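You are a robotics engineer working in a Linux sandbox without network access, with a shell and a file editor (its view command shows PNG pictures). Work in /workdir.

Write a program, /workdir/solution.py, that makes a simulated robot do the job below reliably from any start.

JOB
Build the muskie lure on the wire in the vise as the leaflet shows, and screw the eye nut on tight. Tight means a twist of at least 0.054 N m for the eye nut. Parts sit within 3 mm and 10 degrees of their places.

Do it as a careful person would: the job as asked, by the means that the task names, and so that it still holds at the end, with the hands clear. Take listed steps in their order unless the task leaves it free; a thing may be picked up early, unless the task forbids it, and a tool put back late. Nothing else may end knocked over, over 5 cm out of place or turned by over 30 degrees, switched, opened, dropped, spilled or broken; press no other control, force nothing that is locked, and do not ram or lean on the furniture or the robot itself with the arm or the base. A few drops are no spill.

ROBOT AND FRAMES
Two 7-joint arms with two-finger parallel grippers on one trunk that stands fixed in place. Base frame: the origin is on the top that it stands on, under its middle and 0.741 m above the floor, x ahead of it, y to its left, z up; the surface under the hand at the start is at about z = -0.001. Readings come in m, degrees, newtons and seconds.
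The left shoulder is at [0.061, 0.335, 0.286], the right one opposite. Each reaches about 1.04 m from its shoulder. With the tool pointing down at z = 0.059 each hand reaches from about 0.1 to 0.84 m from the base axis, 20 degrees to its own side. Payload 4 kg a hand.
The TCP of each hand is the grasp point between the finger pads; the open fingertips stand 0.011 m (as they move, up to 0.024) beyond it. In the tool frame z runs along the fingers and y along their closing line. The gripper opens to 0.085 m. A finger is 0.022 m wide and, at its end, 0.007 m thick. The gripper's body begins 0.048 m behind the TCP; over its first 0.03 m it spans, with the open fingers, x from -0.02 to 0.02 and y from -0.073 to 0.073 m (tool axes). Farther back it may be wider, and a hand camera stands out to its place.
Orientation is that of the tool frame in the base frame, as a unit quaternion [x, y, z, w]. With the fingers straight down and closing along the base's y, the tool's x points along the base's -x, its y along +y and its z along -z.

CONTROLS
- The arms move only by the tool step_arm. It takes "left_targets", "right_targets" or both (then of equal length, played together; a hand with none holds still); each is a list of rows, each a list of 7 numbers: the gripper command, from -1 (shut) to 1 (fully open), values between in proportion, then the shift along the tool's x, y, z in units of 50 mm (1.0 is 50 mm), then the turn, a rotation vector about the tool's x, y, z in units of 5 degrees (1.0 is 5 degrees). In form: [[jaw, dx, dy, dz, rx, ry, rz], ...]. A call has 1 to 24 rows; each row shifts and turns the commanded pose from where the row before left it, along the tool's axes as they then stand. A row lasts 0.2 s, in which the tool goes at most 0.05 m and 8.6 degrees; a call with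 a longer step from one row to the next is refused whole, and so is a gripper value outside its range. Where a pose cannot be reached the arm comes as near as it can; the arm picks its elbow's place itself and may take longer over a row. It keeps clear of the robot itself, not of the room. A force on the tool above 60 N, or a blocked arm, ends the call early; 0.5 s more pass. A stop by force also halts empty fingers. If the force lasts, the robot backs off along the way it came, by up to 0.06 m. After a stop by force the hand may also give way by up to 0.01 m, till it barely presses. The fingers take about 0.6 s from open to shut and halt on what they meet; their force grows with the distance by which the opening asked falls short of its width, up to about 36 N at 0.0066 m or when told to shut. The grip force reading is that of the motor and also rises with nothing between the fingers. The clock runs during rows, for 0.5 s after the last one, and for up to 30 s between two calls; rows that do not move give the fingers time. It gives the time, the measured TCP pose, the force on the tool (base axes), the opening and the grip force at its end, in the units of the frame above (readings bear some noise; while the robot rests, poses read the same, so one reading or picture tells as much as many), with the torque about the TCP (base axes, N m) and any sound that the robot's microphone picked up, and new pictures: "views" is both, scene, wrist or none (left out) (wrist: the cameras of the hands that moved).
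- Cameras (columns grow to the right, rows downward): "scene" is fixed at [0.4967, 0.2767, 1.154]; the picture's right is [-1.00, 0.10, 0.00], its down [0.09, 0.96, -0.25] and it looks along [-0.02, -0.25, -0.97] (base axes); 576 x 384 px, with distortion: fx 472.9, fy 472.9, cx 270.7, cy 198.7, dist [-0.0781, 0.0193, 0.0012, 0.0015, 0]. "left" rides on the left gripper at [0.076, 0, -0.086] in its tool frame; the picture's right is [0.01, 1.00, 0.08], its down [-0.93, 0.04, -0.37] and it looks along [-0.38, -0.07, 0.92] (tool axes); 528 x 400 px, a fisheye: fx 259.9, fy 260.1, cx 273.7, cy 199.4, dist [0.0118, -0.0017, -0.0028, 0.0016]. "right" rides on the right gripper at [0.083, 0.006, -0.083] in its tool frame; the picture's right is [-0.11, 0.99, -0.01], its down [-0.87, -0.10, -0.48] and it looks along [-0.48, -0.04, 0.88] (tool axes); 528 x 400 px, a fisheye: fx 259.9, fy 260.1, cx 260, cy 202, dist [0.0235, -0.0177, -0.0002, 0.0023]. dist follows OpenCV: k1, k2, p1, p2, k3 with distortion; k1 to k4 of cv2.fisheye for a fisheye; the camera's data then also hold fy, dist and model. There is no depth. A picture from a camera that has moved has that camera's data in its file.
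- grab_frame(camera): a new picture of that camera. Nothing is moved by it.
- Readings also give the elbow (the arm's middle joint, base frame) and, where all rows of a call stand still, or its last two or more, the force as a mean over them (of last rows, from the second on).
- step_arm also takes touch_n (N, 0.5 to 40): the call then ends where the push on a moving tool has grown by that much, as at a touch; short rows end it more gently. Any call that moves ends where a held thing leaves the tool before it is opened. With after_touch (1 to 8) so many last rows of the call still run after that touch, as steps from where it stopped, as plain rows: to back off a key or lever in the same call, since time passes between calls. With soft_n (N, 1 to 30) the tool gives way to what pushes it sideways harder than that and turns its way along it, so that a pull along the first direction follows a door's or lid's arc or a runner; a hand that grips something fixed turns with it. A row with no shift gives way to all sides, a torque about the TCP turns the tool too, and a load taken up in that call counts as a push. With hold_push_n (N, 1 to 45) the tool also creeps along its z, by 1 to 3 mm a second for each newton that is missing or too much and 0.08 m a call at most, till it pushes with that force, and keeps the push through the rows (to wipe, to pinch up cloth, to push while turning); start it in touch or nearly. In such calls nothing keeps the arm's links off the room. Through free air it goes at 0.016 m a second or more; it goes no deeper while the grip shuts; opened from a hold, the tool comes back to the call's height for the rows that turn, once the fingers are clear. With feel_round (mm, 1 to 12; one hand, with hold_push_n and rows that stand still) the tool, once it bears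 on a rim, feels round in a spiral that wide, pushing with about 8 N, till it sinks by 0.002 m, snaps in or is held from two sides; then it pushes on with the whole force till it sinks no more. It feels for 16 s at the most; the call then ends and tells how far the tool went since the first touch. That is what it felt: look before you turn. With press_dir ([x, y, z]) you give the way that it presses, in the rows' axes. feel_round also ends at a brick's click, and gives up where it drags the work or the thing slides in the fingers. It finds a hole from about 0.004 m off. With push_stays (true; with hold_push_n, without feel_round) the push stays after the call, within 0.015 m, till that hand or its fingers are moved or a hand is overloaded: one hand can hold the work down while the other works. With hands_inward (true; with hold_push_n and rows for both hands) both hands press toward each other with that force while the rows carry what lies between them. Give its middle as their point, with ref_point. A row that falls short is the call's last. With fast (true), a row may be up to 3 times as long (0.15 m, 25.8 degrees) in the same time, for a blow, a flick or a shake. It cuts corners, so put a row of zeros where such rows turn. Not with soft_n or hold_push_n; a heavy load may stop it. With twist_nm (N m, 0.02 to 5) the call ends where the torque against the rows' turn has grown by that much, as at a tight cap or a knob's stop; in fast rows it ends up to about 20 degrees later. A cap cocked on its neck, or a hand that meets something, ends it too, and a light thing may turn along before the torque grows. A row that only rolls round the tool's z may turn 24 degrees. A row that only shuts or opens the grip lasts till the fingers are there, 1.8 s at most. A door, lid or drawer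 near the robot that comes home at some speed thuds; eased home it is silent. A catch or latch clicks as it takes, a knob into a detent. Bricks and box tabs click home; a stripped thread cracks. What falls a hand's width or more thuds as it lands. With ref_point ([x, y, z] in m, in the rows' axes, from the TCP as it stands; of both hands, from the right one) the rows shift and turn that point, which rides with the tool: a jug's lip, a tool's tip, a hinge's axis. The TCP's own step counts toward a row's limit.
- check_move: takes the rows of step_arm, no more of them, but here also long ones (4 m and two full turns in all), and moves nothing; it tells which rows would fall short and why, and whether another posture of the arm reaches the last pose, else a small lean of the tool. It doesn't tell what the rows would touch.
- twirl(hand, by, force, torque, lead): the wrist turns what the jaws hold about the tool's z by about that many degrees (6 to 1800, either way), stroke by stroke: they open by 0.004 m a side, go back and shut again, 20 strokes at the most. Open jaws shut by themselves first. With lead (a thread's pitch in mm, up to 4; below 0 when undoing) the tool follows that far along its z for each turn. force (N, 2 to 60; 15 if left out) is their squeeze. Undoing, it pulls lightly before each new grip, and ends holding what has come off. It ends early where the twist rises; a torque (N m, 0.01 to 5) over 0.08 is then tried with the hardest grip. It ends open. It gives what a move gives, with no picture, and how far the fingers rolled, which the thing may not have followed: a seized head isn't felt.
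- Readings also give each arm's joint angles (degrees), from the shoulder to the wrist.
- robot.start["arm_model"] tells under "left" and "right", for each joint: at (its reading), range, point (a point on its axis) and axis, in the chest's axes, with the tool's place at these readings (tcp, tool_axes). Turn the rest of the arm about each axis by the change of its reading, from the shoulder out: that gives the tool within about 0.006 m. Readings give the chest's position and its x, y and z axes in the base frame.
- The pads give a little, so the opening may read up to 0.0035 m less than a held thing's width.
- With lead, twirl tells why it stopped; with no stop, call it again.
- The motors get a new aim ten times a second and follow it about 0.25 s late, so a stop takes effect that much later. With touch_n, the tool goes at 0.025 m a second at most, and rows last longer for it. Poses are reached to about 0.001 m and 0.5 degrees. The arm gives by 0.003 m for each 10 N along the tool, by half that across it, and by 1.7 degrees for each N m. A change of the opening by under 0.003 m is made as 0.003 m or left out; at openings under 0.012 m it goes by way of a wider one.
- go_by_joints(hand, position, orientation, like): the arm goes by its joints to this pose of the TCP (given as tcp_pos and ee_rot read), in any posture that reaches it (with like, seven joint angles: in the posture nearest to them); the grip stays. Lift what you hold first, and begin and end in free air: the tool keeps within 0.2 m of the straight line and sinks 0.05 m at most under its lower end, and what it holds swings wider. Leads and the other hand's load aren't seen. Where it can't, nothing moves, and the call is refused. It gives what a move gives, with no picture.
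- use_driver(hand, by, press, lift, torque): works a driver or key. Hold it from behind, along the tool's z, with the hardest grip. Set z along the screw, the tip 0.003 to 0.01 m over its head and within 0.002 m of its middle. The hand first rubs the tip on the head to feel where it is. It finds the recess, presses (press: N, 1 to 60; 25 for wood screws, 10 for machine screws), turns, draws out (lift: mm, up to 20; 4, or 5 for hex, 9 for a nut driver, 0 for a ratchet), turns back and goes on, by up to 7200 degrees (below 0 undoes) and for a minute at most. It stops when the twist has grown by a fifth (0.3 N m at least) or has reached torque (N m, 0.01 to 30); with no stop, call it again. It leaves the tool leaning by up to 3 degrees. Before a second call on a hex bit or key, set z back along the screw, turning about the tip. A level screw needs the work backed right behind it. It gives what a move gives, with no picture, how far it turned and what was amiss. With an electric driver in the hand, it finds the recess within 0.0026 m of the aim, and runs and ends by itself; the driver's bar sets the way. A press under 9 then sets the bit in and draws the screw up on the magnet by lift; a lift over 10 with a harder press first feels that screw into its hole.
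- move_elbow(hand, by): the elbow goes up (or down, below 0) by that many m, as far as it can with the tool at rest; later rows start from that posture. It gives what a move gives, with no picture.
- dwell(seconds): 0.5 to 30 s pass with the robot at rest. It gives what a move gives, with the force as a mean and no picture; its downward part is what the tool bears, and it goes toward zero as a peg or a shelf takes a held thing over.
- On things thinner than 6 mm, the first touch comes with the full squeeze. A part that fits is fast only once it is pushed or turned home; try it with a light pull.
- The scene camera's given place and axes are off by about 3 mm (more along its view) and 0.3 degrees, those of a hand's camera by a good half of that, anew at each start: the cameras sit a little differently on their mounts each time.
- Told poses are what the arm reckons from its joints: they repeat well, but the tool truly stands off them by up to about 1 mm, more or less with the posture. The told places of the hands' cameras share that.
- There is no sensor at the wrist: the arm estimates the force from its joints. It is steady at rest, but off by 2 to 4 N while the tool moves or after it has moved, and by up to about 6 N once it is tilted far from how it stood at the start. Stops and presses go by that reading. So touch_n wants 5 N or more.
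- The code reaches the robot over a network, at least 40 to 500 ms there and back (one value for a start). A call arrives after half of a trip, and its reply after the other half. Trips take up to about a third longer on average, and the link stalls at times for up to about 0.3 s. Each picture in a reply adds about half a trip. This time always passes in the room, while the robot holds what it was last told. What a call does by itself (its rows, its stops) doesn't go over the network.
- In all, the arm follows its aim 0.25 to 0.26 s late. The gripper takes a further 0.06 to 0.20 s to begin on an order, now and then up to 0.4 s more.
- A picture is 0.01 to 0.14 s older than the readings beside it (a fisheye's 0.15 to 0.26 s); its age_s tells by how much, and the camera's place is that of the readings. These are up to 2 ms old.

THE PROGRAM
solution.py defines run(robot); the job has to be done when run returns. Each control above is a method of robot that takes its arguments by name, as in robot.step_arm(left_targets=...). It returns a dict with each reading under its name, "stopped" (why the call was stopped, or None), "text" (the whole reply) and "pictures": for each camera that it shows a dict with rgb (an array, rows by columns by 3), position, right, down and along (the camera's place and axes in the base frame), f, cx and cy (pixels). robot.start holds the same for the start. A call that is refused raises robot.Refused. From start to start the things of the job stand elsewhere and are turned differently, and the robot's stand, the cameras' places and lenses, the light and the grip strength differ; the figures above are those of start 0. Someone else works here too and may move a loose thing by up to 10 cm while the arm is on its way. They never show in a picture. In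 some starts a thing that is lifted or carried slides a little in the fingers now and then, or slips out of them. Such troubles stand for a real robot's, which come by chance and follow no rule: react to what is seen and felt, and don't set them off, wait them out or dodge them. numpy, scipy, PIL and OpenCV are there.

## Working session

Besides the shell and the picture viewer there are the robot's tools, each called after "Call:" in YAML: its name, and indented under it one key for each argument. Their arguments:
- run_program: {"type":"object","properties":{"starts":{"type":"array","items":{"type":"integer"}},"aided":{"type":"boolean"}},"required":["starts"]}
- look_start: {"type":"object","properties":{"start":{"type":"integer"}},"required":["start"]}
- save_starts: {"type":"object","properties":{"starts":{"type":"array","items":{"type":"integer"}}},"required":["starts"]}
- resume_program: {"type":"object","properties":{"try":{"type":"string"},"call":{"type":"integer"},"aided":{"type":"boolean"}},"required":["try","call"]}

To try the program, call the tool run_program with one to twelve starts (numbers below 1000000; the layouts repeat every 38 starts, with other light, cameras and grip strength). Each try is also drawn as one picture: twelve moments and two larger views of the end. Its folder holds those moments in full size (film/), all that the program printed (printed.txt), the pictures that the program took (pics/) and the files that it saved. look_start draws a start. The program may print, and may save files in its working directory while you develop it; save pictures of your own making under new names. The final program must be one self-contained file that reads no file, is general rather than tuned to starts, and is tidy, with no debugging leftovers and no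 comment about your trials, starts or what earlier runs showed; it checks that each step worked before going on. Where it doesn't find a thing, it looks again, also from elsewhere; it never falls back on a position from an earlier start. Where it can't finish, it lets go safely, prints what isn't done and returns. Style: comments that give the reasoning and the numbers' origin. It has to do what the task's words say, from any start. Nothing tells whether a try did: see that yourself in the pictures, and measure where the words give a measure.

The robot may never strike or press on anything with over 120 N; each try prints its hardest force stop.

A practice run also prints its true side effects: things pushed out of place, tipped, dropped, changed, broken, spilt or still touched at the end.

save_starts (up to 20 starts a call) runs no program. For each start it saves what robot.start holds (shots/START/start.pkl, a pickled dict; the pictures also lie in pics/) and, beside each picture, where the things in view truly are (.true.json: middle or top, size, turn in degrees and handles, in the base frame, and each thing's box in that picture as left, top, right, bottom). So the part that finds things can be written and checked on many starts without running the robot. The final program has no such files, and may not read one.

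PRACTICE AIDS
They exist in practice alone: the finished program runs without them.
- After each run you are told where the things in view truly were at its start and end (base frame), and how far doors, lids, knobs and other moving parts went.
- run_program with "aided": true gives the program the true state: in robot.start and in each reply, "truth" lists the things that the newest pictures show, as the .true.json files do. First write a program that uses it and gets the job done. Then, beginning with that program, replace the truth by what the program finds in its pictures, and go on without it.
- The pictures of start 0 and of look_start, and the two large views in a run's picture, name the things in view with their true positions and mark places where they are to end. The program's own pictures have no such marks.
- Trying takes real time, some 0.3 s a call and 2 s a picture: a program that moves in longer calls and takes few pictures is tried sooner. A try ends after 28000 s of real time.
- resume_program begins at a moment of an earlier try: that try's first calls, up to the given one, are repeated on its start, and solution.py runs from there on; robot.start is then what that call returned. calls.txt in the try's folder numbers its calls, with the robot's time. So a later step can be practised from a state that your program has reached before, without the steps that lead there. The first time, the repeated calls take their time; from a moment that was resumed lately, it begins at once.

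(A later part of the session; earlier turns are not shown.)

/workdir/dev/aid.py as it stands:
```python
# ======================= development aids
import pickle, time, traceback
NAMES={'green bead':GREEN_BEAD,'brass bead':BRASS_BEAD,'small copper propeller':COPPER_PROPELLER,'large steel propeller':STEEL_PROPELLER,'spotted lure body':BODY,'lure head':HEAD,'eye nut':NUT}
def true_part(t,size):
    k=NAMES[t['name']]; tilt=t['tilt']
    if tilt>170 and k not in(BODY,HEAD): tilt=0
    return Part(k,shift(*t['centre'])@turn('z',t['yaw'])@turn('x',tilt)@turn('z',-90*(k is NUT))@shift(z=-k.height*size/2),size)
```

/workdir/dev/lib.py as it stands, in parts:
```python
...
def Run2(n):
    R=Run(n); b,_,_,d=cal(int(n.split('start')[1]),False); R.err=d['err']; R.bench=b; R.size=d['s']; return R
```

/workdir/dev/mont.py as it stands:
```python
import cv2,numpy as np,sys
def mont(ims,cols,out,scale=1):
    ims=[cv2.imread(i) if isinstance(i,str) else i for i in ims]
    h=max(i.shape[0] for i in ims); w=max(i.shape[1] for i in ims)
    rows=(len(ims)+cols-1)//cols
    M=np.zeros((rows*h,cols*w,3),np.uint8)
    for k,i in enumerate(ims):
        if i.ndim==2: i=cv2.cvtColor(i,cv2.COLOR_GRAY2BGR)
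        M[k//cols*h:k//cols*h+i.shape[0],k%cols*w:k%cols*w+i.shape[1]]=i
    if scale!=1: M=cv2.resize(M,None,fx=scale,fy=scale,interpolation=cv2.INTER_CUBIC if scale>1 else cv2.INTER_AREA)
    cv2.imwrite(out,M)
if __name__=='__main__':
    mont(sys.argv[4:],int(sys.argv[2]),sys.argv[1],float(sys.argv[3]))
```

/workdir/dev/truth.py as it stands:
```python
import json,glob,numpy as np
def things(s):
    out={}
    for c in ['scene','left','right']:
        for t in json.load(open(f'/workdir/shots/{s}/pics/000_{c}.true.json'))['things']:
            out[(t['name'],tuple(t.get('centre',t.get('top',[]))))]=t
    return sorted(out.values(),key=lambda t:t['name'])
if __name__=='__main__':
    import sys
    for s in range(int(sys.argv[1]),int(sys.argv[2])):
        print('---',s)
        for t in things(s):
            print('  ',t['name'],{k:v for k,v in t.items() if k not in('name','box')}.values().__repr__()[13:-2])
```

```bash
cd /workdir/dev && cat > h5.py <<'E'
exec(open('lib.py').read())
for n in (0,2,3):
    R=Run2('021_start%d'%n); C=[c for c in R.calls if c['control']=='twirl']
    for c in C[:2]+C[6:7]+C[-2:]:
        r=c['reply']; h=c['args']['hand']; p=R.calls[c['n']-2]['reply']
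        print(n,c['args']['by'],r['fingers rolled'],p[h+'_joint angles'],r[h+'_joint angles'][::2],r[h+'_opening'],p[h+'_tcp_pos'],r[h+'_tcp_pos'],r[h+'_contact_force'],r[h+'_moment'][2])
print(r['text'][:900])
E
python3 h5.py
```

```text
0 222.1 222.0 [25.1, 28.9, -0.5, 78.1, 0.3, 73.0, 122.1] [43.0, 29.5, -14.8, -87.6] 0.0344 [0.5148, -0.1127, 0.2533] [0.5154, -0.1135, 0.2535] [0.2, -0.8, -0.6] -0.03
0 142.6 143.0 [-9.8, 50.6, -78.7, 76.5, 49.3, 90.0, 42.6] [14.7, -17.6, 9.1, -69.9] 0.0339 [0.5152, -0.113, 0.2534] [0.5163, -0.1136, 0.2527] [1.9, -0.6, -0.4] 0.01
0 181.0 181.0 [-8.8, 48.3, -74.2, 76.5, 46.1, 87.6, 81.0] [20.3, -8.2, 4.3, -68.2] 0.0344 [0.515, -0.1121, 0.2521] [0.5158, -0.1137, 0.2521] [-0.5, -0.6, -0.2] -0.04
0 174.9 175.0 [-9.9, 53.8, -83.8, 76.7, 53.6, 93.2, 74.9] [16.7, -14.2, 7.4, -65.8] 0.0344 [0.5143, -0.1128, 0.2513] [0.5159, -0.1138, 0.2509] [0.9, -1.2, -0.4] -0.07
0 183.5 21.0 [-8.9, 50.1, -76.6, 76.0, 48.1, 89.4, 83.5] [-7.6, -67.3, 40.8, 52.4] 0.0333 [0.5154, -0.1115, 0.2502] [0.5153, -0.1131, 0.2504] [0.1, -1.3, 0.3] -0.04
2 239.4 239.0 [55.1, 13.4, -0.4, 102.0, -0.2, 64.5, 139.4] [60.3, 5.7, -1.3, -98.4] 0.0348 [0.2748, -0.0142, 0.2511] [0.2744, -0.0145, 0.2511] [0.7, 0.3, -0.5] -0.16
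2 124.2 124.0 [6.7, 53.2, -100.6, 100.2, 51.8, 92.6, 24.2] [21.8, -44.2, 14.2, -59.1] 0.0348 [0.2744, -0.0147, 0.2508] [0.2754, -0.015, 0.2505] [-0.5, -0.3, 1.2] -0.17
2 177.4 177.0 [6.8, 54.0, -101.3, 100.3, 52.3, 92.9, 77.4] [28.0, -34.9, 10.2, -54.1] 0.0348 [0.2739, -0.014, 0.2494] [0.2756, -0.0151, 0.2503] [-0.1, 0.1, 0.4] -0.13
2 180.8 181.0 [5.3, 46.1, -92.6, 100.3, 46.2, 85.1, 80.8] [32.9, -28.8, 8.4, -60.1] 0.0348 [0.2752, -0.0143, 0.2482] [0.2746, -0.0151, 0.248] [1.4, 0.8, -0.6] -0.15
2 179.4 31.0 [5.0, 46.2, -93.3, 100.8, 46.6, 85.0, 79.4] [4.3, -88.9, 42.9, 70.7] 0.0348 [0.2749, -0.0149, 0.2489] [0.2749, -0.0152, 0.2487] [-0.8, 0.2, 0.1] -0.19
3 173.0 173.0 [50.7, 39.0, 1.5, 66.1, -0.9, 74.9, -73.0] [33.2, -35.7, 24.3, 83.5] 0.0312 [0.4249, -0.1058, 0.2214] [0.4257, -0.1057, 0.2219] [-1.2, 0.6, -1.1] 0.06
3 153.8 154.0 [77.0, 48.7, 61.3, 67.1, -41.4, 85.8, -53.8] [47.8, -4.1, 2.8, 71.2] 0.0312 [0.4262, -0.1056, 0.2216] [0.4259, -0.1058, 0.2215] [-0.1, 3.7, -2.0] -0.01
3 179.7 180.0 [78.0, 49.8, 64.2, 68.1, -43.8, 86.0, -79.7] [46.1, -7.6, 4.9, 67.7] 0.0312 [0.4268, -0.1048, 0.2175] [0.4251, -0.1065, 0.2175] [-2.5, 1.5, -2.0] -0.02
3 179.0 179.0 [80.1, 53.4, 72.4, 67.9, -49.8, 89.9, -79.0] [48.3, -3.2, 2.2, 66.9] 0.0312 [0.4261, -0.1057, 0.2177] [0.4262, -0.1054, 0.2169] [-1.2, 1.0, -1.3] -0.02
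3 181.2 72.0 [79.0, 52.0, 68.8, 67.6, -47.3, 88.5, -81.2] [72.5, 47.6, -31.6, -8.4] 0.0312 [0.4269, -0.1061, 0.2167] [0.4258, -0.1058, 0.216] [-1.0, 3.8, 0.8] 0.24
time: 711.6
left_tcp_pos: [0.4258, -0.1058, 0.216]
left_ee_rot: [0.984, -0.177, -0.001, -0.003]
left_contact_force: [-1.0, 3.8, 0.8]
left_mean force: [-0.99, 3.82, 0.87]
left_moment: [-0.61, -0.05, 0.24]
left_opening: 0.0312
left_grip_force: 0.0
left_joint angles: [72.5, 44.9, 47.6, 67.3, -31.6, 80.8, -8.4]
left_elbow: [0.158, 0.046, 0.5809]
right_tcp_pos: [0.3128, -0.7655, 0.6315]
right_ee_rot: [0.832, -0.479, 0.243, 0.141]
right_contact_force: [2.2, 1.1, -1.9]
right_mean force: [2.27, 1.13, -1.95]
right_moment: [-0.42, 0.1, 0.21]
right_opening: 0.0348
right_grip_force: 0.1
right_joint angles: [-58.2, 12.2, 3.0, 39.5, -1.1, 95.6, 0.7]
right_elbow: [0.1021, -0.4089, 0.6969]
chest position: [0.0001, -0.0001, 0.2859]
chest axes: [[1.0, 0.0, 0.0], [0.0, 1.0, 0.0], [0.0, 0.0, 1.0]]
fingers rolled: 72.0
strokes: 3
stopped: the twist at the wrist rose to the torque asked for
```

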